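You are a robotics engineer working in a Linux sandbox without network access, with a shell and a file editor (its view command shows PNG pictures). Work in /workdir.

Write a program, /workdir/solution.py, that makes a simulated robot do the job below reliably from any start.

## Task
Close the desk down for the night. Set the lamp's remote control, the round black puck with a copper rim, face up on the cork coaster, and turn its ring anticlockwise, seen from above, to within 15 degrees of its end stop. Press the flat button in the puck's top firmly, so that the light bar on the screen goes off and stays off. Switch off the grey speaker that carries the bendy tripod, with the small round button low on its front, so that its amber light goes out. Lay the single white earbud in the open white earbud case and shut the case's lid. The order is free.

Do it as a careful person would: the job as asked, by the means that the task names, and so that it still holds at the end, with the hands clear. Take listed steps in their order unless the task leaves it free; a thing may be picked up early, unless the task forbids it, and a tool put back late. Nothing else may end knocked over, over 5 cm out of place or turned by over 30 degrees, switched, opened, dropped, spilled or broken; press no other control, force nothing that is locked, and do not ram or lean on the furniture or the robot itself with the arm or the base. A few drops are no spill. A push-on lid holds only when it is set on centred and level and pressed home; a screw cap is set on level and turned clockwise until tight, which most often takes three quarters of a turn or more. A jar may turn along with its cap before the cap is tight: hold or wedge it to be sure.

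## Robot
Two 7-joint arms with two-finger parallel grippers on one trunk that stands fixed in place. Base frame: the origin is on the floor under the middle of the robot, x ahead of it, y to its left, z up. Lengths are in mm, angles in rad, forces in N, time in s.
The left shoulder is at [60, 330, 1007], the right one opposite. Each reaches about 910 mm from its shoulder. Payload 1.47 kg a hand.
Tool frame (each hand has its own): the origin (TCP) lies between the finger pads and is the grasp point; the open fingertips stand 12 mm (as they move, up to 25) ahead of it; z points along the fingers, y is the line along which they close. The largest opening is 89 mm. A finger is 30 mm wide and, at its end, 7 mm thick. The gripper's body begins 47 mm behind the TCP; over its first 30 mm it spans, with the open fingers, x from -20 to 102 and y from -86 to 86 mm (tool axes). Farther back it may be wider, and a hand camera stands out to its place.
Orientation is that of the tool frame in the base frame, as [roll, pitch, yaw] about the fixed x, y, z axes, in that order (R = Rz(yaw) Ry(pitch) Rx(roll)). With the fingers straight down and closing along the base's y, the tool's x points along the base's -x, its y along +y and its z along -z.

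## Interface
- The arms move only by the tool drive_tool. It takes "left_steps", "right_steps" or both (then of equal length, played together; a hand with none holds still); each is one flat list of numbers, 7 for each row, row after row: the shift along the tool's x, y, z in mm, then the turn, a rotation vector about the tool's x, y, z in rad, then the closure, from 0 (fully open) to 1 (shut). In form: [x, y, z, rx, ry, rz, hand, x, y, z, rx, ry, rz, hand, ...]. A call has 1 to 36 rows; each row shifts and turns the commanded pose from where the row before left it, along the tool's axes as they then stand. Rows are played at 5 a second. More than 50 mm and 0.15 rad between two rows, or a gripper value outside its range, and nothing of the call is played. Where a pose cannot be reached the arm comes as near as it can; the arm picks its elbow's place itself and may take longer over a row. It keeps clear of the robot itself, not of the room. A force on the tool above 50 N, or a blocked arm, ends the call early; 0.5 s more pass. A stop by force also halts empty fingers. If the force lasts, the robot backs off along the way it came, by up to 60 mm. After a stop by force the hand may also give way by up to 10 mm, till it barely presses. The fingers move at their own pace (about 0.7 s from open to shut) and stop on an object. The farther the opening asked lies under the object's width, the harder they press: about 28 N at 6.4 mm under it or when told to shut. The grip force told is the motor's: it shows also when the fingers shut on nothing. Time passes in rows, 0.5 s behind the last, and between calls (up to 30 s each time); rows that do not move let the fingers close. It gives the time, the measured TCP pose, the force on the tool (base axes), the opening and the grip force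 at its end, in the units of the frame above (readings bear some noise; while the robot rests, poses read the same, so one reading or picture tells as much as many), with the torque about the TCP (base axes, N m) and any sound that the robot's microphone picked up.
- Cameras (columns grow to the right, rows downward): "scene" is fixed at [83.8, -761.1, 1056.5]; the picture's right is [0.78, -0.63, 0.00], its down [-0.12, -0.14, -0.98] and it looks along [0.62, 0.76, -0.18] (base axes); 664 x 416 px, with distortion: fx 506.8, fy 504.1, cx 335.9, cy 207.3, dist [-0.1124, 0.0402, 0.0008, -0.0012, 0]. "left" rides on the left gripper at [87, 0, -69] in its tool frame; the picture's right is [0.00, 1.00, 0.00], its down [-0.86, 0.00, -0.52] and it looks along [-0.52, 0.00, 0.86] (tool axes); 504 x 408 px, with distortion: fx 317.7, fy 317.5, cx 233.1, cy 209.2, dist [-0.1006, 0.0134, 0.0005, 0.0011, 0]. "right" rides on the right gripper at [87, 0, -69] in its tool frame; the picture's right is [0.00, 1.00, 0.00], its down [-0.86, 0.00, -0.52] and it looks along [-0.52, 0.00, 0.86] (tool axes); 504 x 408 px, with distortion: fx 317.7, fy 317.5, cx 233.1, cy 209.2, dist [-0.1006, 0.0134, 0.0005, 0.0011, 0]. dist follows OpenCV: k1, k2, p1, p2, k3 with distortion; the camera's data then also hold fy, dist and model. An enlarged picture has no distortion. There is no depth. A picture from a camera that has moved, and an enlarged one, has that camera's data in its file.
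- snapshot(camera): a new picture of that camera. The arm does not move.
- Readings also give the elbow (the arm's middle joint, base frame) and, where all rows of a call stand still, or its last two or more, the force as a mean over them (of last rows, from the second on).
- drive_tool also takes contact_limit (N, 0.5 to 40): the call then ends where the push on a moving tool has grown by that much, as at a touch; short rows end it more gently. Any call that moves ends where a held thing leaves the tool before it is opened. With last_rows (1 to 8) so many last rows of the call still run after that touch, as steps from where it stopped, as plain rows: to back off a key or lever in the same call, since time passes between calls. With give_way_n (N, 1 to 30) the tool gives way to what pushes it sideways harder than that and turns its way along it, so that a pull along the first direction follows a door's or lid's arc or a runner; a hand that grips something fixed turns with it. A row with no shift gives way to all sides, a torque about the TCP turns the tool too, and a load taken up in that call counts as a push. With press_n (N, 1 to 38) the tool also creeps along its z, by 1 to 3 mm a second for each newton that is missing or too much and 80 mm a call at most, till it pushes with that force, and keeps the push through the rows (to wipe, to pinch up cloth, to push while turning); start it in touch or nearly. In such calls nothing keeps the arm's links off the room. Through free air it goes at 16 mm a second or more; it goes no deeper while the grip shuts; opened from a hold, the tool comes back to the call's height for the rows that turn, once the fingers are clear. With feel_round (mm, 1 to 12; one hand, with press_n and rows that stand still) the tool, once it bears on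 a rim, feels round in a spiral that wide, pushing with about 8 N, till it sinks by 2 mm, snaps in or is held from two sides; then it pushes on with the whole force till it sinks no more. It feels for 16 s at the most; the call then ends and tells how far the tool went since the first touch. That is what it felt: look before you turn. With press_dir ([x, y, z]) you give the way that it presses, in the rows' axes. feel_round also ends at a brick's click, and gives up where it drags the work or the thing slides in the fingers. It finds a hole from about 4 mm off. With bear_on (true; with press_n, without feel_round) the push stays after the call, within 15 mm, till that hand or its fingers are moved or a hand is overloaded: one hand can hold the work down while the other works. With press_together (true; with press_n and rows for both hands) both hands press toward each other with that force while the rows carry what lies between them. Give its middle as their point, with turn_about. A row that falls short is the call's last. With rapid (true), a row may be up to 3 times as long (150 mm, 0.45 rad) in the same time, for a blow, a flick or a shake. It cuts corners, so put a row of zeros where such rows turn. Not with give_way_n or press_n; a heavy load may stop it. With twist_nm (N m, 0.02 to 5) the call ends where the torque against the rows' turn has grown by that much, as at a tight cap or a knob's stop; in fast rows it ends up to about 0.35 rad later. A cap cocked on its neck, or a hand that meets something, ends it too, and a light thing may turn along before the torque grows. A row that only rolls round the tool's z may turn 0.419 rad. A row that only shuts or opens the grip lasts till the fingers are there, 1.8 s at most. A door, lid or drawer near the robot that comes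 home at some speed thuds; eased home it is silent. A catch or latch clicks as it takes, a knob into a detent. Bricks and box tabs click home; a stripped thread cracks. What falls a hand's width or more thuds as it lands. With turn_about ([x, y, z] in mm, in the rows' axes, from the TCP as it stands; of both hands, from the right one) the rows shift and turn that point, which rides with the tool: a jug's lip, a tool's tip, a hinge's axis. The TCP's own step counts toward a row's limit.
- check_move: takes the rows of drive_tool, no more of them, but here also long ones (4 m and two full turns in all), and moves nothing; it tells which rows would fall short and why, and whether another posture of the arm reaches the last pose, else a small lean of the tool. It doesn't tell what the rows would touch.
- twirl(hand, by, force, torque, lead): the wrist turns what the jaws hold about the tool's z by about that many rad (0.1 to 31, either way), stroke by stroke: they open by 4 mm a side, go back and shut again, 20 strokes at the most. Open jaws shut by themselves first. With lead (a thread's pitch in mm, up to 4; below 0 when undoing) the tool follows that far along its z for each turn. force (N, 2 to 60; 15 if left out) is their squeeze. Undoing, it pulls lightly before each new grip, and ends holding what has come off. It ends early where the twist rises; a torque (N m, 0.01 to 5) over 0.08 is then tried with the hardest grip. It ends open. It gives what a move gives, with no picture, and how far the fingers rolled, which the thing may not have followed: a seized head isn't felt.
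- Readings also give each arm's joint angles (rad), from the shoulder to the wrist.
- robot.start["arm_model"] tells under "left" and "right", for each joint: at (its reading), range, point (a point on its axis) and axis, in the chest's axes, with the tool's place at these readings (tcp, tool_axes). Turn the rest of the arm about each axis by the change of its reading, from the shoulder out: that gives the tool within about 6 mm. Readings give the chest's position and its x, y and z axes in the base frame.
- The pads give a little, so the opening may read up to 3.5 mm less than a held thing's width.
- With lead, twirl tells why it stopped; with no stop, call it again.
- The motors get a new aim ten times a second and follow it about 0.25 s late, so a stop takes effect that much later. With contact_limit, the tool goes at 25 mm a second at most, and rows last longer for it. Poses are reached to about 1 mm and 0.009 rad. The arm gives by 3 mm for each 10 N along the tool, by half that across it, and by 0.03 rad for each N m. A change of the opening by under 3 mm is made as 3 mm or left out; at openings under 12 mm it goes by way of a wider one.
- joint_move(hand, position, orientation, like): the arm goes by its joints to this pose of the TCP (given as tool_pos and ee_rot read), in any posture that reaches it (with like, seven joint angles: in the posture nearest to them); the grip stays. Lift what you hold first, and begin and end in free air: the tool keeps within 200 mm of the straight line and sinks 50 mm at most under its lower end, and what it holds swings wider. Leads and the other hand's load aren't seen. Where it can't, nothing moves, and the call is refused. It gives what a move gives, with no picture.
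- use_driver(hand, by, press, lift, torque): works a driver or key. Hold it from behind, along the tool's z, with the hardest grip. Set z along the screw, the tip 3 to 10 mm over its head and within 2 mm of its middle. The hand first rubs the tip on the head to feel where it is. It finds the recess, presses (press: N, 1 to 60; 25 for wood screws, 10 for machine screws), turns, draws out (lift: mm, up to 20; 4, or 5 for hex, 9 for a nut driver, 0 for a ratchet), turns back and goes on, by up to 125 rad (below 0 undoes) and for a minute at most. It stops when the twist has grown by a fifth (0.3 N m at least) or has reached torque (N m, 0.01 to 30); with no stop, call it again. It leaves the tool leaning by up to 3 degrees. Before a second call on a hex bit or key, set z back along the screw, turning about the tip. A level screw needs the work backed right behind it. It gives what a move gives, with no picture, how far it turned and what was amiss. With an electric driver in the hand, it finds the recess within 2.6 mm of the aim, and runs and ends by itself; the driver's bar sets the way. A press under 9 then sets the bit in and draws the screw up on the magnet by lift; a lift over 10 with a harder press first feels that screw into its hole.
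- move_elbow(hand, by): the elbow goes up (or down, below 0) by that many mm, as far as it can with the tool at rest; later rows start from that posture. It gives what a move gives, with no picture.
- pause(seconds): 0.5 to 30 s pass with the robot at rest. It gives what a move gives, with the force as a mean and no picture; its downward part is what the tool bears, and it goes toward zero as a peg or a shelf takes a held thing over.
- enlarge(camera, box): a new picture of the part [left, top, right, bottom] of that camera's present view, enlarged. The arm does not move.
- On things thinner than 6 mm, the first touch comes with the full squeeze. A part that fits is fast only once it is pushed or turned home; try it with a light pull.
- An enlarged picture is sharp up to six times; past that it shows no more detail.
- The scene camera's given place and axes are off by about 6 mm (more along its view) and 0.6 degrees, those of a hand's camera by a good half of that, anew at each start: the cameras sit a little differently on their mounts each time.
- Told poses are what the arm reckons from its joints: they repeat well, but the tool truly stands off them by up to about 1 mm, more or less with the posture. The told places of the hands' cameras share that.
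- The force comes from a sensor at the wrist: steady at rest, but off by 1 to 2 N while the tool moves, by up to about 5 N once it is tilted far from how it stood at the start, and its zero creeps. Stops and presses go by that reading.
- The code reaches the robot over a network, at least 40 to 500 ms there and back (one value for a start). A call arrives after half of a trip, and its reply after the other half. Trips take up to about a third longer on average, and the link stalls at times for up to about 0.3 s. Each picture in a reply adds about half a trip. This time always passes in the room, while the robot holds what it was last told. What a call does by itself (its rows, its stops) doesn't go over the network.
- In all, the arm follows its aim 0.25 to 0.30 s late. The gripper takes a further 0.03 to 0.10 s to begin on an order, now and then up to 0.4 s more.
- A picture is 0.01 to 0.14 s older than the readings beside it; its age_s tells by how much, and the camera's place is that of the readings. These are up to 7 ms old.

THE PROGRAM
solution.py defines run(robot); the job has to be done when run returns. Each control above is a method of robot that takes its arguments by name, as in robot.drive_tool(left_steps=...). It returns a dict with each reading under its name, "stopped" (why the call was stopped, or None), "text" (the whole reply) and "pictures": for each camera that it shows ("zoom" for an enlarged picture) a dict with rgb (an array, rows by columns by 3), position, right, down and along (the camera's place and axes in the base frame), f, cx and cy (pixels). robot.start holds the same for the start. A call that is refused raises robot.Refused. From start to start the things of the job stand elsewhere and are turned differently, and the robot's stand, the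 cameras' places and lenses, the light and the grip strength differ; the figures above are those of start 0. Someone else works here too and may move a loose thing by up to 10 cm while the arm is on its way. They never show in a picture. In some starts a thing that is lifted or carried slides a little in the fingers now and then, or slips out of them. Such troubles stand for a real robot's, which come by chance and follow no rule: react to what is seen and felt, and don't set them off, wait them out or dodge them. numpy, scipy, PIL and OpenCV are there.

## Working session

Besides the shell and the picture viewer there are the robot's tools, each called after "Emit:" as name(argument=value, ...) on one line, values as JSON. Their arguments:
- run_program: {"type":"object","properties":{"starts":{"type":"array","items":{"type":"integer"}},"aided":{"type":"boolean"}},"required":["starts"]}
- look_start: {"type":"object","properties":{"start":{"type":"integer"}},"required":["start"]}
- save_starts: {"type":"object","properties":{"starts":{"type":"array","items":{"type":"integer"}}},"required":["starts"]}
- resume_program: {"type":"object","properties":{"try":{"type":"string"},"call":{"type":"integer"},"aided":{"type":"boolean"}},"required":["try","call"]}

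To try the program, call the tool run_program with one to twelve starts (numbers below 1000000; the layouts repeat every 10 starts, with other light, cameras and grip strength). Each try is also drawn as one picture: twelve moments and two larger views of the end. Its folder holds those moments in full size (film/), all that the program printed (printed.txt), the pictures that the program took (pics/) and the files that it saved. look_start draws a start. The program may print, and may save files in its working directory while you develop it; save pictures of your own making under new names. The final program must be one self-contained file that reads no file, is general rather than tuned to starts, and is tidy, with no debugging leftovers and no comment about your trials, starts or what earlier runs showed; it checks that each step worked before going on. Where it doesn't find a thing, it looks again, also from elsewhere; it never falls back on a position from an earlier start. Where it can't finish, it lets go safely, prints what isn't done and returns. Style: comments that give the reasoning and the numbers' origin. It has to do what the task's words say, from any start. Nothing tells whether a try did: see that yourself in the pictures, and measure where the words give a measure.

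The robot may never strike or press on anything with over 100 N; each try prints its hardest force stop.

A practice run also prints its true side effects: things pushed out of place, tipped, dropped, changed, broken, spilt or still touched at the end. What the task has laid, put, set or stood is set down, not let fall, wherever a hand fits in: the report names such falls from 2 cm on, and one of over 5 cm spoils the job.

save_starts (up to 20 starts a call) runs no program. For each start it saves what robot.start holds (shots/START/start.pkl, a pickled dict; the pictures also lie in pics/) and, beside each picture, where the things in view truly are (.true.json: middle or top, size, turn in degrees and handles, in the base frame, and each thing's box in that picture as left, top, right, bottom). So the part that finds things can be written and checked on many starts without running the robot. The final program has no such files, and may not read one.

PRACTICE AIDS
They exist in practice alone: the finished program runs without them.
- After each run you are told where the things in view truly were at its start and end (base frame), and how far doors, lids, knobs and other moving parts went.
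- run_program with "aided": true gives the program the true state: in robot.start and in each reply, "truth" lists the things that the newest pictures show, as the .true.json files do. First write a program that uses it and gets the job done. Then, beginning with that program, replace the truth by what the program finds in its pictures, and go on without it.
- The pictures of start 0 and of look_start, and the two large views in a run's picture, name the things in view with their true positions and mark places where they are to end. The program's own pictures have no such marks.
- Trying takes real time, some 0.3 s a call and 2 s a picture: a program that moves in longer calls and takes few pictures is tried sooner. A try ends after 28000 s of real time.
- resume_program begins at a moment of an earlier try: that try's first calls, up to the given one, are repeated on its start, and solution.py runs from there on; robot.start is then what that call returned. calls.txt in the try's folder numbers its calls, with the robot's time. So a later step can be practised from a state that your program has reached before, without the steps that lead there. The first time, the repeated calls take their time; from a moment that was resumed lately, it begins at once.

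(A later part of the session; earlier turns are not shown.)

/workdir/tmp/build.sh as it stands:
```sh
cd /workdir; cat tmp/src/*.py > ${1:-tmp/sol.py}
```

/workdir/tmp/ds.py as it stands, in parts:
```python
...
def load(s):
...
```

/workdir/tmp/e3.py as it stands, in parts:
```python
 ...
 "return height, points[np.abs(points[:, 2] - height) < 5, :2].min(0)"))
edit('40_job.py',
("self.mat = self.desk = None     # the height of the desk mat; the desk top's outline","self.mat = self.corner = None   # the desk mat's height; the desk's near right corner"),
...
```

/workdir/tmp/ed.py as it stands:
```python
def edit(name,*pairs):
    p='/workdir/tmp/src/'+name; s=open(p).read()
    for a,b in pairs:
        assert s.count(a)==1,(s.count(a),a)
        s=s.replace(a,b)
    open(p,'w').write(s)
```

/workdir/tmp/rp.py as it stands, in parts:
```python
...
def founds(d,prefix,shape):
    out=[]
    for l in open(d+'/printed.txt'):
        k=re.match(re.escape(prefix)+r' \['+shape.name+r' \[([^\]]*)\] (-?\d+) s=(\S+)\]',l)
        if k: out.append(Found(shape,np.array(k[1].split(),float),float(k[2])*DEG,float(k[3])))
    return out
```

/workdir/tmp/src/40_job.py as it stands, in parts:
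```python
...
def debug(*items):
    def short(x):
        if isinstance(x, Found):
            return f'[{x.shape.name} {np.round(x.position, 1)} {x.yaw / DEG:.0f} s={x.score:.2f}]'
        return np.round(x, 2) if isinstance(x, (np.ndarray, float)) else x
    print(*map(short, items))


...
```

View /workdir/tmp/m.png

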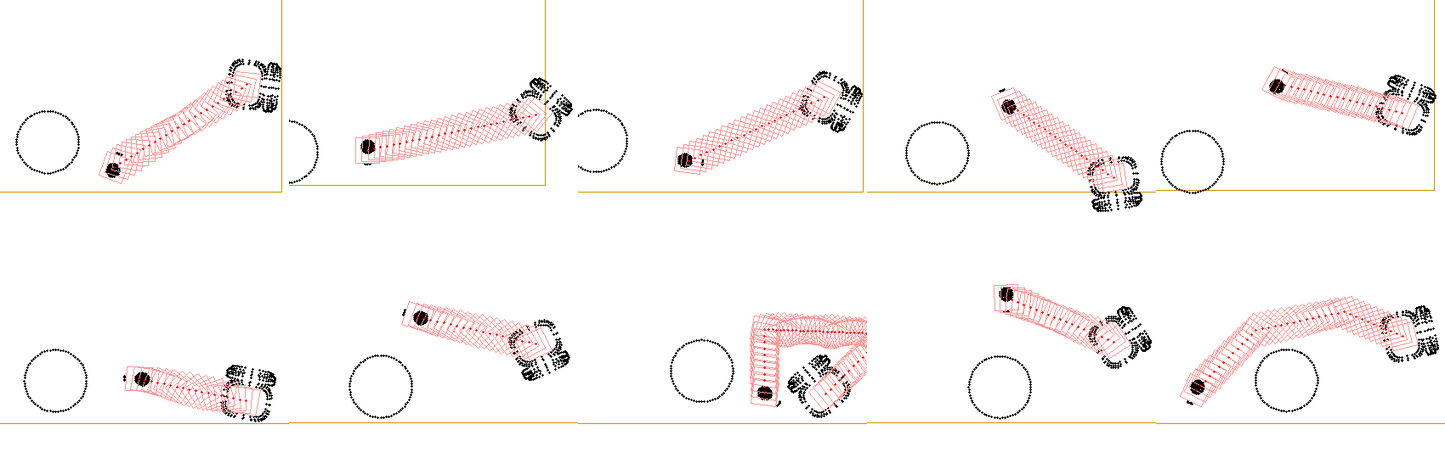

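```bash
cd /workdir/tmp; python3 - <<'E'
from ed import edit
edit('40_job.py',("    print(*map(short, items))","    with open('debug.txt', 'a') as f:\n        print(*map(short, items), file=f)"))
E
sed -i "s#for l in open(d+'/printed.txt')#for l in open(glob.glob(d+'/**/debug.txt',recursive=True)[0] if glob.glob(d+'/**/debug.txt',recursive=True) else d+'/printed.txt')#" rp.py; sh build.sh; sh build.sh solution.py
```

```text
(no output)
```

Emit:
run_program(starts=[4107,91209,523000,7771,300452,68233,1014,845215,23456,999998])

```text
start 4107: the program ran to its end; ended at 265 s after 163 calls; force stops 0; side effects: none; picture: runs/016_start4107/film.png
truly, at the start (base frame, mm): lamp controller middle [560.0, -120.0, 771.0], turned -90.0 degrees; coaster middle [570.0, 20.0, 766.0], turned -90.0 degrees; brightness ring middle [560.0, -120.0, 787.0], turned to 150.0 degrees (shut 0.0, open 180.0); lamp button middle [560.0, -120.0, 794.0], slid to -0.0 (shut 0.0, open 2.0); bench speaker power button middle [770.0, -368.0, 920.0], slid to -0.0 (shut 0.0, open 2.0); earbud middle [530.0, -199.0, 768.0], turned -37.0 degrees; earbud case middle [535.0, -265.0, 770.0], turned -50.0 degrees; earbud case lid middle [560.0, -243.0, 795.0], turned to 93.1 degrees (shut 0.0, open 105.0); paper towel middle [540.0, 177.0, 768.0], its own corners [[470.0, 132.0, 760.0], [490.0, 118.0, 784.0], [588.0, 108.0, 768.0], [569.0, 105.0, 763.0]], 53% lying open; menu key middle [683.0, 72.0, 774.0], slid to -0.0 (shut 0.0, open 1.0); second ctrl key middle [688.0, 44.0, 774.0], slid to -0.0 (shut 0.0, open 1.0); second alt key middle [678.0, 97.0, 774.0], slid to -0.0 (shut 0.0, open 1.0); left key middle [693.0, 17.0, 774.0], slid to -0.0 (shut 0.0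, open 1.0); down key middle [697.0, -2.0, 774.0], slid to -0.0 (shut 0.0, open 1.0); right key middle [701.0, -20.0, 774.0], slid to -0.0 (shut 0.0, open 1.0); second shift key middle [706.0, 55.0, 775.0], slid to -0.0 (shut 0.0, open 1.0)
truly, at the end (base frame, mm): lamp controller middle [571.0, 23.0, 777.0], turned -85.0 degrees; coaster middle [570.0, 20.0, 766.0], turned -90.0 degrees; brightness ring middle [571.0, 23.0, 793.0], turned to 0.0 degrees (shut 0.0, open 180.0); lamp button middle [571.0, 23.0, 800.0], slid to -0.0 (shut 0.0, open 2.0); bench speaker power button middle [770.0, -367.0, 919.0], slid to -0.0 (shut 0.0, open 2.0); earbud case middle [535.0, -264.0, 769.0], turned -51.0 degrees; earbud case lid middle [535.0, -263.0, 782.0], turned to -0.0 degrees (shut 0.0, open 105.0); ctrl key middle [641.0, 283.0, 774.0], slid to -0.0 (shut 0.0, open 1.0); fn key middle [646.0, 258.0, 774.0], slid to -0.0 (shut 0.0, open 1.0); shift key middle [662.0, 280.0, 775.0], slid to -0.0 (shut 0.0, open 1.0); paper towel middle [540.0, 177.0, 768.0], its own corners [[470.0, 132.0, 760.0], [490.0, 118.0, 784.0], [588.0, 108.0, 768.0], [569.0, 105.0, 763.0]], 53% lying open; alt key middle [650.0, 235.0, 774.0], slid to -0.0 (shut 0.0, open 1.0); caps key middle [681.0, 288.0, 776.0], slid to -0.0 (shut 0.0, open 1.0); z key middle [668.0, 250.0, 775.0], slid to -0.0 (shut 0.0, open 1.0); a key middle [686.0, 263.0, 776.0], slid to -0.0 (shut 0.0, open 1.0); x key middle [671.0, 232.0, 775.0], slid to -0.0 (shut 0.0, open 1.0)
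truly, parts that move: brightness ring turns from 0 (shut) to 180 (open) degrees: 150 at the start, -0 to 150.4 on the way, 0 at the end; lamp button slides from 0 (shut) to 2 (open) mm: -0 at the start, -0 to 2 on the way, -0 at the end; bench speaker power button slides from 0 (shut) to 2 (open) mm: -0 at the start, -0 to 1.5 on the way, -0 at the end; earbud case lid turns from 0 (shut) to 105 (open) degrees: 93.1 at the start, 0 to 93.3 on the way, -0 at the end; menu key slides from 0 (shut) to 1 (open) mm: -0 at the start, -0 to -0 on the way, -0 at the end; second ctrl key slides from 0 (shut) to 1 (open) mm: -0 at the start, -0 to -0 on the way, -0 at the end; second alt key slides from 0 (shut) to 1 (open) mm: -0 at the start, -0 to -0 on the way, -0 at the end; left key slides from 0 (shut) to 1 (open) mm: -0 at the start, -0 to -0 on the way, -0 at the end
The desk is closed down.

start 91209: the program ran to its end; ended at 218 s after 165 calls; force stops 0; side effects: none; picture: runs/016_start91209/film.png
truly, at the start (base frame, mm): lamp controller middle [549.0, -165.0, 771.0], turned 27.0 degrees; coaster middle [570.0, 20.0, 766.0], turned -90.0 degrees; brightness ring middle [549.0, -165.0, 787.0], turned to 150.0 degrees (shut 0.0, open 180.0); lamp button middle [549.0, -165.0, 794.0], slid to -0.0 (shut 0.0, open 2.0); bench speaker power button middle [771.0, -368.0, 920.0], slid to -0.0 (shut 0.0, open 2.0); earbud middle [535.0, -57.0, 768.0], turned -116.0 degrees; earbud case middle [601.0, -301.0, 767.0], turned -166.0 degrees; earbud case lid middle [609.0, -333.0, 795.0], turned to 100.0 degrees (shut 0.0, open 105.0)
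truly, at the end (base frame, mm): lamp controller middle [571.0, 22.0, 777.0], turned 31.0 degrees; coaster middle [571.0, 21.0, 766.0], turned -89.0 degrees; brightness ring middle [571.0, 22.0, 793.0], turned to 0.0 degrees (shut 0.0, open 180.0); lamp button middle [571.0, 22.0, 800.0], slid to -0.0 (shut 0.0, open 2.0); earbud case middle [602.0, -301.0, 767.0], turned -166.0 degrees; earbud case lid middle [602.0, -301.0, 780.0], turned to -0.0 degrees (shut 0.0, open 105.0); ctrl key middle [641.0, 283.0, 774.0], slid to -0.0 (shut 0.0, open 1.0); fn key middle [646.0, 258.0, 774.0], slid to -0.0 (shut 0.0, open 1.0); shift key middle [662.0, 280.0, 775.0], slid to -0.0 (shut 0.0, open 1.0); paper towel middle [540.0, 177.0, 768.0], its own corners [[470.0, 132.0, 760.0], [490.0, 118.0, 784.0], [588.0, 108.0, 768.0], [569.0, 105.0, 763.0]], 53% lying open; alt key middle [650.0, 235.0, 774.0], slid to -0.0 (shut 0.0, open 1.0); caps key middle [681.0, 288.0, 776.0], slid to -0.0 (shut 0.0, open 1.0); z key middle [668.0, 250.0, 775.0], slid to -0.0 (shut 0.0, open 1.0); a key middle [686.0, 263.0, 776.0], slid to -0.0 (shut 0.0, open 1.0); x key middle [671.0, 232.0, 775.0], slid to -0.0 (shut 0.0, open 1.0); tab key middle [700.0, 295.0, 777.0], slid to -0.0 (shut 0.0, open 1.0)
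truly, parts that move: brightness ring turns from 0 (shut) to 180 (open) degrees: 150 at the start, -0 to 150 on the way, 0 at the end; lamp button slides from 0 (shut) to 2 (open) mm: -0 at the start, -0 to 2 on the way, -0 at the end; bench speaker power button slides from 0 (shut) to 2 (open) mm: -0 at the start, -0 to 1.2 on the way, -0 at the end; earbud case lid turns from 0 (shut) to 105 (open) degrees: 100 at the start, -0 to 100.1 on the way, -0 at the end; ctrl key slides from 0 (shut) to 1 (open) mm: -0 at the start, -0 to -0 on the way, -0 at the end; fn key slides from 0 (shut) to 1 (open) mm: -0 at the start, -0 to -0 on the way, -0 at the end; shift key slides from 0 (shut) to 1 (open) mm: -0 at the start, -0 to -0 on the way, -0 at the end; alt key slides from 0 (shut) to 1 (open) mm: -0 at the start, -0 to -0 on the way, -0 at the end
The desk is closed down.

start 523000: the program ran to its end; ended at 219 s after 163 calls; force stops 0; side effects: none; picture: runs/016_start523000/film.png
truly, at the start (base frame, mm): lamp controller middle [560.0, -120.0, 771.0], turned -90.0 degrees; coaster middle [570.0, 20.0, 766.0], turned -90.0 degrees; brightness ring middle [560.0, -120.0, 787.0], turned to 150.0 degrees (shut 0.0, open 180.0); lamp button middle [560.0, -120.0, 794.0], slid to -0.0 (shut 0.0, open 2.0); bench speaker power button middle [771.0, -368.0, 920.0], slid to -0.0 (shut 0.0, open 2.0); earbud middle [533.0, -199.0, 768.0], turned 68.0 degrees; earbud case middle [628.0, -354.0, 767.0], turned 173.0 degrees; earbud case lid middle [624.0, -387.0, 795.0], turned to 100.0 degrees (shut 0.0, open 105.0); paper towel middle [540.0, 177.0, 768.0], its own corners [[470.0, 132.0, 760.0], [490.0, 118.0, 784.0], [588.0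, 108.0, 768.0], [569.0, 105.0, 763.0]], 53% lying open; left key middle [693.0, 17.0, 774.0], slid to -0.0 (shut 0.0, open 1.0); second ctrl key middle [688.0, 44.0, 774.0], slid to -0.0 (shut 0.0, open 1.0); down key middle [697.0, -2.0, 774.0], slid to -0.0 (shut 0.0, open 1.0); menu key middle [683.0, 72.0, 774.0], slid to -0.0 (shut 0.0, open 1.0); right key middle [701.0, -20.0, 774.0], slid to -0.0 (shut 0.0, open 1.0); second alt key middle [678.0, 97.0, 774.0], slid to -0.0 (shut 0.0, open 1.0); keypad zero key middle [707.0, -52.0, 774.0], slid to -0.0 (shut 0.0, open 1.0)
truly, at the end (base frame, mm): lamp controller middle [571.0, 23.0, 777.0], turned -85.0 degrees; coaster middle [571.0, 21.0, 766.0], turned -89.0 degrees; brightness ring middle [571.0, 23.0, 793.0], turned to 0.0 degrees (shut 0.0, open 180.0); lamp button middle [571.0, 23.0, 800.0], slid to -0.0 (shut 0.0, open 2.0); bench speaker power button middle [770.0, -367.0, 920.0], slid to -0.0 (shut 0.0, open 2.0); earbud case middle [628.0, -355.0, 767.0], turned 173.0 degrees; earbud case lid middle [628.0, -355.0, 780.0], turned to -0.0 degrees (shut 0.0, open 105.0); ctrl key middle [641.0, 283.0, 774.0], slid to -0.0 (shut 0.0, open 1.0); fn key middle [646.0, 258.0, 774.0], slid to -0.0 (shut 0.0, open 1.0); shift key middle [662.0, 280.0, 775.0], slid to -0.0 (shut 0.0, open 1.0); paper towel middle [540.0, 177.0, 768.0], its own corners [[470.0, 132.0, 760.0], [490.0, 118.0, 784.0], [588.0, 108.0, 768.0], [569.0, 105.0, 763.0]], 53% lying open; alt key middle [650.0, 235.0, 774.0], slid to -0.0 (shut 0.0, open 1.0); caps key middle [681.0, 288.0, 776.0], slid to -0.0 (shut 0.0, open 1.0); z key middle [668.0, 250.0, 775.0], slid to -0.0 (shut 0.0, open 1.0); a key middle [686.0, 263.0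, 776.0], slid to -0.0 (shut 0.0, open 1.0); x key middle [671.0, 232.0, 775.0], slid to -0.0 (shut 0.0, open 1.0)
truly, parts that move: brightness ring turns from 0 (shut) to 180 (open) degrees: 150 at the start, -0 to 150 on the way, 0 at the end; lamp button slides from 0 (shut) to 2 (open) mm: -0 at the start, -0 to 2 on the way, -0 at the end; bench speaker power button slides from 0 (shut) to 2 (open) mm: -0 at the start, -0 to 1.4 on the way, -0 at the end; earbud case lid turns from 0 (shut) to 105 (open) degrees: 100 at the start, -0 to 100.1 on the way, -0 at the end; left key slides from 0 (shut) to 1 (open) mm: -0 at the start, -0 to -0 on the way, -0 at the end; second ctrl key slides from 0 (shut) to 1 (open) mm: -0 at the start, -0 to -0 on the way, -0 at the end; down key slides from 0 (shut) to 1 (open) mm: -0 at the start, -0 to -0 on the way, -0 at the end; menu key slides from 0 (shut) to 1 (open) mm: -0 at the start, -0 to -0 on the way, -0 at the end
The desk is closed down.

start 7771: the program ran to its end; ended at 214 s after 167 calls; force stops 0; side effects: none; picture: runs/016_start7771/film.png
truly, at the start (base frame, mm): lamp controller middle [647.0, -81.0, 771.0], turned 1.0 degrees; coaster middle [670.0, 20.0, 766.0], turned -90.0 degrees; brightness ring middle [647.0, -81.0, 787.0], turned to 150.0 degrees (shut 0.0, open 180.0); lamp button middle [647.0, -81.0, 794.0], slid to -0.0 (shut 0.0, open 2.0); bench speaker power button middle [871.0, -368.0, 920.0], slid to -0.0 (shut 0.0, open 2.0); earbud middle [646.0, -176.0, 768.0], turned -89.0 degrees; earbud case middle [690.0, -373.0, 767.0], turned -131.0 degrees; earbud case lid middle [715.0, -394.0, 795.0], turned to 100.0 degrees (shut 0.0, open 105.0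); paper towel middle [640.0, 177.0, 768.0], its own corners [[570.0, 132.0, 760.0], [590.0, 118.0, 784.0], [688.0, 108.0, 768.0], [669.0, 105.0, 763.0]], 53% lying open
truly, at the end (base frame, mm): lamp controller middle [672.0, 19.0, 777.0], turned 6.0 degrees; coaster middle [671.0, 20.0, 766.0], turned -89.0 degrees; brightness ring middle [672.0, 19.0, 793.0], turned to 0.0 degrees (shut 0.0, open 180.0); lamp button middle [672.0, 19.0, 800.0], slid to -0.0 (shut 0.0, open 2.0); bench speaker power button middle [870.0, -367.0, 920.0], slid to -0.0 (shut 0.0, open 2.0); earbud case middle [689.0, -373.0, 767.0], turned -130.0 degrees; earbud case lid middle [689.0, -373.0, 780.0], turned to -0.0 degrees (shut 0.0, open 105.0); paper towel middle [640.0, 177.0, 768.0], its own corners [[570.0, 132.0, 760.0], [590.0, 118.0, 784.0], [688.0, 108.0, 768.0], [669.0, 105.0, 763.0]], 53% lying open; ctrl key middle [741.0, 283.0, 774.0], slid to -0.0 (shut 0.0, open 1.0); fn key middle [746.0, 258.0, 774.0], slid to -0.0 (shut 0.0, open 1.0); shift key middle [762.0, 280.0, 775.0], slid to -0.0 (shut 0.0, open 1.0); alt key middle [750.0, 235.0, 774.0], slid to -0.0 (shut 0.0, open 1.0); floss pick middle [689.0, 510.0, 764.0], turned 146.0 degrees; z key middle [768.0, 250.0, 775.0], slid to -0.0 (shut 0.0, open 1.0); caps key middle [781.0, 288.0, 776.0], slid to -0.0 (shut 0.0, open 1.0); x key middle [771.0, 232.0, 775.0], slid to -0.0 (shut 0.0, open 1.0)
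truly, parts that move: brightness ring turns from 0 (shut) to 180 (open) degrees: 150 at the start, -0 to 150.2 on the way, 0 at the end; lamp button slides from 0 (shut) to 2 (open) mm: -0 at the start, -0 to 2 on the way, -0 at the end; bench speaker power button slides from 0 (shut) to 2 (open) mm: -0 at the start, -0 to 1 on the way, -0 at the end; earbud case lid turns from 0 (shut) to 105 (open) degrees: 100 at the start, -0 to 100.1 on the way, -0 at the end; ctrl key slides from 0 (shut) to 1 (open) mm: -0 at the start, -0 to -0 on the way, -0 at the end; fn key slides from 0 (shut) to 1 (open) mm: -0 at the start, -0 to -0 on the way, -0 at the end; shift key slides from 0 (shut) to 1 (open) mm: -0 at the start, -0 to -0 on the way, -0 at the end; alt key slides from 0 (shut) to 1 (open) mm: -0 at the start, -0 to -0 on the way, -0 at the end
The desk is closed down.

start 300452: the program ran to its end; ended at 309 s after 193 calls; force stops 0; side effects: none; picture: runs/016_start300452/film.png
truly, at the start (base frame, mm): lamp controller middle [661.0, -82.0, 771.0], turned -180.0 degrees; coaster middle [670.0, 20.0, 766.0], turned -90.0 degrees; brightness ring middle [661.0, -82.0, 787.0], turned to 150.0 degrees (shut 0.0, open 180.0); lamp button middle [661.0, -82.0, 794.0], slid to -0.0 (shut 0.0, open 2.0); bench speaker power button middle [871.0, -368.0, 920.0], slid to -0.0 (shut 0.0, open 2.0); earbud middle [637.0, -193.0, 768.0], turned -6.0 degrees; earbud case middle [712.0, -351.0, 767.0], turned 152.0 degrees; earbud case lid middle [697.0, -380.0, 795.0], turned to 100.0 degrees (shut 0.0, open 105.0); charging cable middle [650.0, -392.0, 713.0]
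truly, at the end (base frame, mm): lamp controller middle [675.0, 24.0, 777.0], turned -174.0 degrees; coaster middle [672.0, 21.0, 766.0], turned -89.0 degrees; brightness ring middle [675.0, 24.0, 793.0], turned to 0.0 degrees (shut 0.0, open 180.0); lamp button middle [675.0, 24.0, 800.0], slid to -0.0 (shut 0.0, open 2.0); earbud case middle [713.0, -350.0, 767.0], turned 152.0 degrees; earbud case lid middle [713.0, -350.0, 780.0], turned to -0.0 degrees (shut 0.0, open 105.0); paper towel middle [640.0, 177.0, 768.0], its own corners [[570.0, 132.0, 760.0], [590.0, 118.0, 784.0], [688.0, 108.0, 768.0], [669.0, 105.0, 763.0]], 53% lying open; ctrl key middle [741.0, 283.0, 774.0], slid to -0.0 (shut 0.0, open 1.0); fn key middle [746.0, 258.0, 774.0], slid to -0.0 (shut 0.0, open 1.0); shift key middle [762.0, 280.0, 775.0], slid to -0.0 (shut 0.0, open 1.0); alt key middle [750.0, 235.0, 774.0], slid to -0.0 (shut 0.0, open 1.0); floss pick middle [689.0, 510.0, 764.0], turned 146.0 degrees; z key middle [768.0, 250.0, 775.0], slid to -0.0 (shut 0.0, open 1.0); caps key middle [781.0, 288.0, 776.0], slid to -0.0 (shut 0.0, open 1.0); x key middle [771.0, 232.0, 775.0], slid to -0.0 (shut 0.0, open 1.0); a key middle [786.0, 263.0, 776.0], slid to -0.0 (shut 0.0, open 1.0)
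truly, parts that move: brightness ring turns from 0 (shut) to 180 (open) degrees: 150 at the start, -0 to 150 on the way, 0 at the end; lamp button slides from 0 (shut) to 2 (open) mm: -0 at the start, -0 to 2 on the way, -0 at the end; bench speaker power button slides from 0 (shut) to 2 (open) mm: -0 at the start, -0 to 1 on the way, -0 at the end; earbud case lid turns from 0 (shut) to 105 (open) degrees: 100 at the start, 0 to 100.1 on the way, -0 at the end; ctrl key slides from 0 (shut) to 1 (open) mm: -0 at the start, -0 to -0 on the way, -0 at the end; fn key slides from 0 (shut) to 1 (open) mm: -0 at the start, -0 to -0 on the way, -0 at the end; shift key slides from 0 (shut) to 1 (open) mm: -0 at the start, -0 to -0 on the way, -0 at the end; alt key slides from 0 (shut) to 1 (open) mm: -0 at the start, -0 to -0 on the way, -0 at the end
The desk is closed down.

start 68233: the program ran to its end; ended at 220 s after 159 calls; force stops 0; side effects: none; picture: runs/016_start68233/film.png
truly, at the start (base frame, mm): lamp controller middle [597.0, -123.0, 771.0], turned 167.0 degrees; coaster middle [620.0, 20.0, 766.0], turned -90.0 degrees; brightness ring middle [597.0, -123.0, 787.0], turned to 150.0 degrees (shut 0.0, open 180.0); lamp button middle [597.0, -123.0, 794.0], slid to -0.0 (shut 0.0, open 2.0); bench speaker power button middle [821.0, -368.0, 920.0], slid to -0.0 (shut 0.0, open 2.0); earbud middle [658.0, -205.0, 768.0], turned 112.0 degrees; earbud case middle [569.0, -330.0, 767.0], turned 99.0 degrees; earbud case lid middle [537.0, -335.0, 795.0], turned to 100.0 degrees (shut 0.0, open 105.0)
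truly, at the end (base frame, mm): lamp controller middle [623.0, 21.0, 777.0], turned 172.0 degrees; coaster middle [621.0, 20.0, 766.0], turned -89.0 degrees; brightness ring middle [623.0, 21.0, 793.0], turned to 0.0 degrees (shut 0.0, open 180.0); lamp button middle [623.0, 21.0, 800.0], slid to -0.0 (shut 0.0, open 2.0); bench speaker power button middle [820.0, -367.0, 920.0], slid to -0.0 (shut 0.0, open 2.0); earbud case middle [570.0, -330.0, 767.0], turned 99.0 degrees; earbud case lid middle [570.0, -330.0, 780.0], turned to -0.0 degrees (shut 0.0, open 105.0); paper towel middle [590.0, 177.0, 768.0], its own corners [[520.0, 132.0, 760.0], [540.0, 118.0, 784.0], [638.0, 108.0, 768.0], [619.0, 105.0, 763.0]], 53% lying open; ctrl key middle [691.0, 283.0, 774.0], slid to -0.0 (shut 0.0, open 1.0); fn key middle [696.0, 258.0, 774.0], slid to -0.0 (shut 0.0, open 1.0); shift key middle [712.0, 280.0, 775.0], slid to -0.0 (shut 0.0, open 1.0); alt key middle [700.0, 235.0, 774.0], slid to -0.0 (shut 0.0, open 1.0); z key middle [718.0, 250.0, 775.0], slid to -0.0 (shut 0.0, open 1.0); caps key middle [731.0, 288.0, 776.0], slid to -0.0 (shut 0.0, open 1.0); floss pick middle [639.0, 510.0, 764.0], turned 146.0 degrees; x key middle [721.0, 232.0, 775.0], slid to -0.0 (shut 0.0, open 1.0)
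truly, parts that move: brightness ring turns from 0 (shut) to 180 (open) degrees: 150 at the start, -0 to 150.6 on the way, 0 at the end; lamp button slides from 0 (shut) to 2 (open) mm: -0 at the start, -0 to 2 on the way, -0 at the end; bench speaker power button slides from 0 (shut) to 2 (open) mm: -0 at the start, -0 to 0.8 on the way, -0 at the end; earbud case lid turns from 0 (shut) to 105 (open) degrees: 100 at the start, -0 to 100.1 on the way, -0 at the end; ctrl key slides from 0 (shut) to 1 (open) mm: -0 at the start, -0 to -0 on the way, -0 at the end; fn key slides from 0 (shut) to 1 (open) mm: -0 at the start, -0 to -0 on the way, -0 at the end; shift key slides from 0 (shut) to 1 (open) mm: -0 at the start, -0 to -0 on the way, -0 at the end; alt key slides from 0 (shut) to 1 (open) mm: -0 at the start, -0 to -0 on the way, -0 at the end
The desk is closed down.

start 1014: the program ran to its end; ended at 294 s after 161 calls; force stops 0; side effects: none; picture: runs/016_start1014/film.png
truly, at the start (base frame, mm): lamp controller middle [637.0, -160.0, 771.0], turned 94.0 degrees; coaster middle [670.0, -30.0, 766.0], turned -90.0 degrees; brightness ring middle [637.0, -160.0, 787.0], turned to 150.0 degrees (shut 0.0, open 180.0); lamp button middle [637.0, -160.0, 794.0], slid to -0.0 (shut 0.0, open 2.0); bench speaker power button middle [871.0, -418.0, 920.0], slid to -0.0 (shut 0.0, open 2.0); earbud middle [732.0, -262.0, 768.0], turned 61.0 degrees; earbud case middle [696.0, -407.0, 767.0], turned -113.0 degrees; earbud case lid middle [726.0, -420.0, 795.0], turned to 100.0 degrees (shut 0.0, open 105.0); charging cable middle [650.0, -442.0, 713.0]
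truly, at the end (base frame, mm): lamp controller middle [673.0, -28.0, 777.0], turned 92.0 degrees; coaster middle [670.0, -30.0, 766.0], turned -89.0 degrees; brightness ring middle [673.0, -28.0, 793.0], turned to 0.0 degrees (shut 0.0, open 180.0); lamp button middle [673.0, -28.0, 800.0], slid to -0.0 (shut 0.0, open 2.0); bench speaker power button middle [870.0, -417.0, 920.0], slid to -0.0 (shut 0.0, open 2.0); earbud case middle [705.0, -409.0, 767.0], turned -113.0 degrees; earbud case lid middle [705.0, -409.0, 780.0], turned to -0.0 degrees (shut 0.0, open 105.0); floss pick middle [689.0, 460.0, 764.0], turned 146.0 degrees; paper towel middle [640.0, 127.0, 768.0], its own corners [[570.0, 82.0, 760.0], [590.0, 68.0, 784.0], [688.0, 58.0, 768.0], [669.0, 55.0, 763.0]], 53% lying open; ctrl key middle [741.0, 233.0, 774.0], slid to -0.0 (shut 0.0, open 1.0); fn key middle [746.0, 208.0, 774.0], slid to -0.0 (shut 0.0, open 1.0); shift key middle [762.0, 230.0, 775.0], slid to -0.0 (shut 0.0, open 1.0); alt key middle [750.0, 185.0, 774.0], slid to -0.0 (shut 0.0, open 1.0); caps key middle [781.0, 238.0, 776.0], slid to -0.0 (shut 0.0, open 1.0); cable cover middle [798.0, 393.0, 778.0], turned -95.0 degrees; z key middle [768.0, 200.0, 775.0], slid to -0.0 (shut 0.0, open 1.0)
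truly, parts that move: brightness ring turns from 0 (shut) to 180 (open) degrees: 150 at the start, -0 to 151.1 on the way, 0 at the end; lamp button slides from 0 (shut) to 2 (open) mm: -0 at the start, -0 to 2 on the way, -0 at the end; bench speaker power button slides from 0 (shut) to 2 (open) mm: -0 at the start, -0 to 1.1 on the way, -0 at the end; earbud case lid turns from 0 (shut) to 105 (open) degrees: 100 at the start, -0 to 100.1 on the way, -0 at the end; ctrl key slides from 0 (shut) to 1 (open) mm: -0 at the start, -0 to -0 on the way, -0 at the end; fn key slides from 0 (shut) to 1 (open) mm: -0 at the start, -0 to -0 on the way, -0 at the end; shift key slides from 0 (shut) to 1 (open) mm: -0 at the start, -0 to -0 on the way, -0 at the end; alt key slides from 0 (shut) to 1 (open) mm: -0 at the start, -0 to -0 on the way, -0 at the end
The desk is closed down.

start 845215: the program ran to its end; ended at 249 s after 169 calls; force stops 0; side effects: none; picture: runs/016_start845215/film.png
truly, at the start (base frame, mm): lamp controller middle [599.0, -112.0, 771.0], turned 148.0 degrees; coaster middle [620.0, 20.0, 766.0], turned -90.0 degrees; brightness ring middle [599.0, -112.0, 787.0], turned to 150.0 degrees (shut 0.0, open 180.0); lamp button middle [599.0, -112.0, 794.0], slid to -0.0 (shut 0.0, open 2.0); bench speaker power button middle [821.0, -368.0, 920.0], slid to -0.0 (shut 0.0, open 2.0); earbud middle [601.0, -208.0, 768.0], turned 176.0 degrees; earbud case middle [576.0, -337.0, 767.0], turned -101.0 degrees; earbud case lid middle [608.0, -343.0, 795.0], turned to 100.0 degrees (shut 0.0, open 105.0); paper towel middle [590.0, 177.0, 768.0], its own corners [[520.0, 132.0, 760.0], [540.0, 118.0, 784.0], [638.0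, 108.0, 768.0], [619.0, 105.0, 763.0]], 53% lying open; menu key middle [733.0, 72.0, 774.0], slid to -0.0 (shut 0.0, open 1.0); second alt key middle [728.0, 97.0, 774.0], slid to -0.0 (shut 0.0, open 1.0); second ctrl key middle [738.0, 44.0, 774.0], slid to -0.0 (shut 0.0, open 1.0); left key middle [743.0, 17.0, 774.0], slid to -0.0 (shut 0.0, open 1.0); down key middle [747.0, -2.0, 774.0], slid to -0.0 (shut 0.0, open 1.0); space key middle [714.0, 166.0, 774.0], slid to -0.0 (shut 0.0, open 1.0); right key middle [751.0, -20.0, 774.0], slid to -0.0 (shut 0.0, open 1.0)
truly, at the end (base frame, mm): lamp controller middle [622.0, 21.0, 777.0], turned 152.0 degrees; coaster middle [621.0, 20.0, 766.0], turned -89.0 degrees; brightness ring middle [622.0, 21.0, 793.0], turned to 0.0 degrees (shut 0.0, open 180.0); lamp button middle [622.0, 21.0, 800.0], slid to -0.0 (shut 0.0, open 2.0); bench speaker power button middle [820.0, -367.0, 920.0], slid to -0.0 (shut 0.0, open 2.0); earbud case middle [576.0, -337.0, 767.0], turned -101.0 degrees; earbud case lid middle [576.0, -337.0, 780.0], turned to -0.0 degrees (shut 0.0, open 105.0); paper towel middle [590.0, 177.0, 768.0], its own corners [[520.0, 132.0, 760.0], [540.0, 118.0, 784.0], [638.0, 108.0, 768.0], [619.0, 105.0, 763.0]], 53% lying open; ctrl key middle [691.0, 283.0, 774.0], slid to -0.0 (shut 0.0, open 1.0); fn key middle [696.0, 258.0, 774.0], slid to -0.0 (shut 0.0, open 1.0); shift key middle [712.0, 280.0, 775.0], slid to -0.0 (shut 0.0, open 1.0); alt key middle [700.0, 235.0, 774.0], slid to -0.0 (shut 0.0, open 1.0); z key middle [718.0, 250.0, 775.0], slid to -0.0 (shut 0.0, open 1.0); caps key middle [731.0, 288.0, 776.0], slid to -0.0 (shut 0.0, open 1.0); x key middle [721.0, 232.0,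 775.0], slid to -0.0 (shut 0.0, open 1.0); floss pick middle [639.0, 510.0, 764.0], turned 146.0 degrees
truly, parts that move: brightness ring turns from 0 (shut) to 180 (open) degrees: 150 at the start, -0 to 150.3 on the way, 0 at the end; lamp button slides from 0 (shut) to 2 (open) mm: -0 at the start, -0 to 2 on the way, -0 at the end; bench speaker power button slides from 0 (shut) to 2 (open) mm: -0 at the start, -0 to 1.4 on the way, -0 at the end; earbud case lid turns from 0 (shut) to 105 (open) degrees: 100 at the start, -0 to 100.1 on the way, -0 at the end; menu key slides from 0 (shut) to 1 (open) mm: -0 at the start, -0 to -0 on the way, -0 at the end; second alt key slides from 0 (shut) to 1 (open) mm: -0 at the start, -0 to -0 on the way, -0 at the end; second ctrl key slides from 0 (shut) to 1 (open) mm: -0 at the start, -0 to -0 on the way, -0 at the end; left key slides from 0 (shut) to 1 (open) mm: -0 at the start, -0 to -0 on the way, -0 at the end
The desk is closed down.

start 23456: the program ran to its end; ended at 278 s after 160 calls; force stops 0; side effects: none; picture: runs/016_start23456/film.png
truly, at the start (base frame, mm): lamp controller middle [643.0, -187.0, 771.0], turned 13.0 degrees; coaster middle [670.0, -30.0, 766.0], turned -90.0 degrees; brightness ring middle [643.0, -187.0, 787.0], turned to 150.0 degrees (shut 0.0, open 180.0); lamp button middle [643.0, -187.0, 794.0], slid to -0.0 (shut 0.0, open 2.0); bench speaker power button middle [871.0, -418.0, 920.0], slid to -0.0 (shut 0.0, open 2.0); earbud middle [726.0, -228.0, 768.0], turned 162.0 degrees; earbud case middle [694.0, -369.0, 767.0], turned 114.0 degrees; earbud case lid middle [664.0, -383.0, 795.0], turned to 100.0 degrees (shut 0.0, open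 105.0); paper towel middle [640.0, 127.0, 768.0], its own corners [[570.0, 82.0, 760.0], [590.0, 68.0, 784.0], [688.0, 58.0, 768.0], [669.0, 55.0, 763.0]], 53% lying open; second alt key middle [778.0, 47.0, 774.0], slid to -0.0 (shut 0.0, open 1.0); space key middle [764.0, 116.0, 774.0], slid to -0.0 (shut 0.0, open 1.0); menu key middle [783.0, 22.0, 774.0], slid to -0.0 (shut 0.0, open 1.0); desk mat middle [759.0, 112.0, 761.0], turned -90.0 degrees; second ctrl key middle [788.0, -6.0, 774.0], slid to -0.0 (shut 0.0, open 1.0); comma key middle [793.0, 72.0, 775.0], slid to -0.0 (shut 0.0, open 1.0); m key middle [790.0, 90.0, 775.0], slid to -0.0 (shut 0.0, open 1.0)
truly, at the end (base frame, mm): lamp controller middle [672.0, -28.0, 777.0], turned 16.0 degrees; coaster middle [670.0, -30.0, 766.0], turned -89.0 degrees; brightness ring middle [672.0, -28.0, 793.0], turned to 0.0 degrees (shut 0.0, open 180.0); lamp button middle [672.0, -28.0, 800.0], slid to -0.0 (shut 0.0, open 2.0); bench speaker power button middle [870.0, -417.0, 919.0], slid to -0.0 (shut 0.0, open 2.0); earbud case middle [694.0, -368.0, 767.0], turned 115.0 degrees; earbud case lid middle [694.0, -368.0, 780.0], turned to -0.0 degrees (shut 0.0, open 105.0); floss pick middle [689.0, 460.0, 764.0], turned 146.0 degrees; paper towel middle [640.0, 127.0, 768.0], its own corners [[570.0, 82.0, 760.0], [590.0, 68.0, 784.0], [688.0, 58.0, 768.0], [669.0, 55.0, 763.0]], 53% lying open; ctrl key middle [741.0, 233.0, 774.0], slid to -0.0 (shut 0.0, open 1.0); fn key middle [746.0, 208.0, 774.0], slid to -0.0 (shut 0.0, open 1.0); shift key middle [762.0, 230.0, 775.0], slid to -0.0 (shut 0.0, open 1.0); alt key middle [750.0, 185.0, 774.0], slid to -0.0 (shut 0.0, open 1.0); caps key middle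 [781.0, 238.0, 776.0], slid to -0.0 (shut 0.0, open 1.0); cable cover middle [798.0, 393.0, 778.0], turned -95.0 degrees; z key middle [768.0, 200.0, 775.0], slid to -0.0 (shut 0.0, open 1.0)
truly, parts that move: brightness ring turns from 0 (shut) to 180 (open) degrees: 150 at the start, -0 to 150.3 on the way, 0 at the end; lamp button slides from 0 (shut) to 2 (open) mm: -0 at the start, -0 to 2 on the way, -0 at the end; bench speaker power button slides from 0 (shut) to 2 (open) mm: -0 at the start, -0 to 1.4 on the way, -0 at the end; earbud case lid turns from 0 (shut) to 105 (open) degrees: 100 at the start, -0 to 100.1 on the way, -0 at the end; second alt key slides from 0 (shut) to 1 (open) mm: -0 at the start, -0 to -0 on the way, -0 at the end; space key slides from 0 (shut) to 1 (open) mm: -0 at the start, -0 to -0 on the way, -0 at the end; menu key slides from 0 (shut) to 1 (open) mm: -0 at the start, -0 to -0 on the way, -0 at the end; second ctrl key slides from 0 (shut) to 1 (open) mm: -0 at the start, -0 to -0 on the way, -0 at the end
The desk is closed down.

start 999998: the program ran to its end; ended at 262 s after 162 calls; force stops 0; side effects: none; picture: runs/016_start999998/film.png
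truly, at the start (base frame, mm): lamp controller middle [540.0, -170.0, 771.0], turned 3.0 degrees; coaster middle [547.0, -14.0, 766.0], turned 90.0 degrees; brightness ring middle [540.0, -170.0, 787.0], turned to 150.0 degrees (shut 0.0, open 180.0); lamp button middle [540.0, -170.0, 794.0], slid to -0.0 (shut 0.0, open 2.0); bench speaker power button middle [770.0, -368.0, 920.0], slid to -0.0 (shut 0.0, open 2.0); earbud middle [643.0, -177.0, 768.0], turned -88.0 degrees; earbud case middle [593.0, -304.0, 767.0], turned -147.0 degrees; earbud case lid middle [611.0, -331.0, 795.0], turned to 100.1 degrees (shut 0.0, open 105.0)
truly, at the end (base frame, mm): lamp controller middle [549.0, -12.0, 777.0], turned 7.0 degrees; coaster middle [548.0, -14.0, 766.0], turned 90.0 degrees; brightness ring middle [549.0, -12.0, 793.0], turned to 0.0 degrees (shut 0.0, open 180.0); lamp button middle [549.0, -12.0, 800.0], slid to -0.0 (shut 0.0, open 2.0); bench speaker power button middle [770.0, -367.0, 919.0], slid to -0.0 (shut 0.0, open 2.0); earbud case middle [593.0, -303.0, 767.0], turned -147.0 degrees; earbud case lid middle [593.0, -303.0, 780.0], turned to -0.0 degrees (shut 0.0, open 105.0); ctrl key middle [641.0, 283.0, 774.0], slid to -0.0 (shut 0.0, open 1.0); fn key middle [646.0, 258.0, 774.0], slid to -0.0 (shut 0.0, open 1.0); shift key middle [662.0, 280.0, 775.0], slid to -0.0 (shut 0.0, open 1.0); paper towel middle [540.0, 177.0, 768.0], its own corners [[470.0, 132.0, 760.0], [490.0, 118.0, 784.0], [588.0, 108.0, 768.0], [569.0, 105.0, 763.0]], 53% lying open; alt key middle [650.0, 235.0, 774.0], slid to -0.0 (shut 0.0, open 1.0); caps key middle [681.0, 288.0, 776.0], slid to -0.0 (shut 0.0, open 1.0); z key middle [668.0, 250.0, 775.0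], slid to -0.0 (shut 0.0, open 1.0); a key middle [686.0, 263.0, 776.0], slid to -0.0 (shut 0.0, open 1.0); x key middle [671.0, 232.0, 775.0], slid to -0.0 (shut 0.0, open 1.0)
truly, parts that move: brightness ring turns from 0 (shut) to 180 (open) degrees: 150 at the start, -0 to 150 on the way, 0 at the end; lamp button slides from 0 (shut) to 2 (open) mm: -0 at the start, -0 to 2 on the way, -0 at the end; bench speaker power button slides from 0 (shut) to 2 (open) mm: -0 at the start, -0 to 1.4 on the way, -0 at the end; earbud case lid turns from 0 (shut) to 105 (open) degrees: 100.1 at the start, -0 to 100.1 on the way, -0 at the end; ctrl key slides from 0 (shut) to 1 (open) mm: -0 at the start, -0 to -0 on the way, -0 at the end; fn key slides from 0 (shut) to 1 (open) mm: -0 at the start, -0 to -0 on the way, -0 at the end; shift key slides from 0 (shut) to 1 (open) mm: -0 at the start, -0 to -0 on the way, -0 at the end; alt key slides from 0 (shut) to 1 (open) mm: -0 at the start, -0 to -0 on the way, -0 at the end
The desk is closed down.
```

```bash
cd /workdir; ls runs/016_start1014; grep -H HITCH runs/016_*/debug.txt; echo; cat runs/016_start300452/debug.txt | cut -c1-150 | sed -n '2,60p'; echo; grep -h -B3 -A1 "^lid" runs/016_start1014/debug.txt
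cat > tmp/verify.py <<'E'
import sys,glob,json,os,numpy as np
from PIL import Image, ImageDraw
# one column per try: earbud in tray, shut case, speaker at last look, ring at last look, bar before / at last look
cols=[]
for d in sys.argv[1:]:
    Z=[]
    for f in sorted(glob.glob(d+'/pics/*_zoom.png')):
        j=json.load(open(f[:-4]+'.json')); Z.append((f,j))
    spk=[i for i,(f,j) in enumerate(Z) if j['along'][2]>-0.9]
    L=[f for f in sorted(glob.glob(d+'/pics/*_left.png')) if '000_' not in f]
    def im(f,box=None,size=(150,122)):
        i=Image.open(f).convert('RGB'); return (i.crop(box) if box else i).resize(size,Image.LANCZOS)
    def bar(f): return Image.open(f).convert('RGB').crop((370,40,504,340)).rotate(90,expand=True).resize((150,67),Image.LANCZOS)
    a=spk[0]
    cols.append((d.split('start')[-1],[im(Z[a-2][0],(100,70,404,316)),im(Z[a-1][0],(60,50,444,360)),im(Z[spk[-1]][0],(40,80,440,404)),im(Z[-1][0],(40,30,464,378)),bar(L[0]),bar(L[-1])]))
M=Image.new('RGB',(150*len(cols),122*4+134))
for k,(n,c) in enumerate(cols):
    y=0
    for i in c: M.paste(i,(150*k,y)); y+=i.height
    ImageDraw.Draw(M).text((150*k+3,3),n,fill=(0,255,0))
M.save('/workdir/tmp/m.png')
E
python3 tmp/verify.py runs/016_start*
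```

```text
calls.txt
debug.txt
film
film.png
pics
printed.txt
solution.py
runs/016_start7771/debug.txt:HITCH the earbud case has moved
runs/016_start845215/debug.txt:HITCH the earbud case has moved

inspect [earbud case [ 712.2 -352.3  759.7] 62 s=0.98]
inspect [earbud [ 637.3 -194.   762.7] -97 s=0.98]
route 28 [[638.0, -192.0], [654.0, -226.0], [677.0, -275.0], [700.0, -324.0]] [ 712.57 -351.58  809.36] -96.65 242.37
still there [earbud [ 637.3 -194.1  762.7] -97 s=0.99] 0.11
take earbud 14.1 [ 638.2 -192.   789.8]
carried 14.1 None [ 712.3 -351.8  810.2]
set down [ 712.9 -352.2  790.7] 14.1 stopped in row 15 (right hand): the force on the tool changed by as much as was asked; the commanded pose now lie
inspect [earbud case [ 712.2 -352.3  759.7] 62 s=0.98]
in tray [earbud [ 711.5 -354.   762.7] -118 s=0.88] [16.15  7.55]
still there [earbud case [ 711.7 -350.9  759.7] 61 s=0.87] 1.54
lid True True 24.22
inspect [shut case [ 712.8 -351.5  759.7] 62 s=0.98]
speaker [speaker [ 867.3 -368.4  920.5] -16 s=0.91] True
braced [-6.05  4.25  0.48]
pressed 5 True
speaker [speaker [ 868.6 -366.4  919.5] -15 s=0.91] False
inspect [puck [661.3 -82.7 762.7] 0 s=0.98]
inspect [coaster [670.5  19.4 762.7] 0 s=0.96]
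still there [puck [661.7 -82.6 762.7] 0 s=0.96] 0.38
take puck 72.4 [660.3 -83.8 797.9]
carried 72.4 None [670.   20.1 824.6]
set down [671.1  19.8 804. ] 72.4 stopped in row 17 (right hand): the force on the tool changed by as much as was asked; the commanded pose now lies o
inspect [puck [672.3  20.  768.7] 0 s=0.98]
inspect [coaster [670.3  19.5 762.7] 0 s=0.92]
inspect [puck [672.2  20.  768.7] 0 s=0.98]
ring travel 150.0
still there [puck [672.3  20.  768.7] 0 s=0.96] 0.1
take puck 72.8 [672.4  19.6 805.5]
inspect [puck [672.8  20.6 768.7] 0 s=0.98]
ring travel 88.63
still there [puck [672.7  20.6 768.7] 0 s=0.96] 0.05
take puck 72.8 [672.5  20.7 804.9]
inspect [puck [673.9  21.4 768.7] 0 s=0.98]
ring travel 26.9
still there [puck [674.2  21.2 768.7] 0 s=0.94] 0.38
take puck 72.8 [674.5  21.4 805.1]
inspect [puck [674.2  23.1 768.7] 0 s=0.98]
ring travel 0.39
streak None
inspect [puck [674.3  23.1 768.7] 0 s=0.98]
still there [puck [674.6  23.2 768.7] 0 s=0.98] 0.37
button True [-0.41  0.31 -1.1 ]
streak 127.47
speaker [speaker [ 868.8 -366.7  919.4] -15 s=0.93] False
inspect [puck [675.3  23.7 768.7] 0 s=0.99]
inspect [coaster [672.1  20.7 762.7] 0 s=0.90]
inspect [puck [675.2  23.5 768.7] 0 s=0.99]
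ring travel 0.27
streak 127.47

inspect [earbud case [ 695.8 -404.9  759.3] 156 s=0.99]
in tray [earbud [ 697.4 -406.   762.3] -23 s=0.85] [16.22  7.71]
still there [earbud case [ 695.6 -405.2  759.3] 156 s=0.96] 0.33
lid True True 23.59
inspect [shut case [ 704.7 -408.6  759.3] 157 s=0.97]
```

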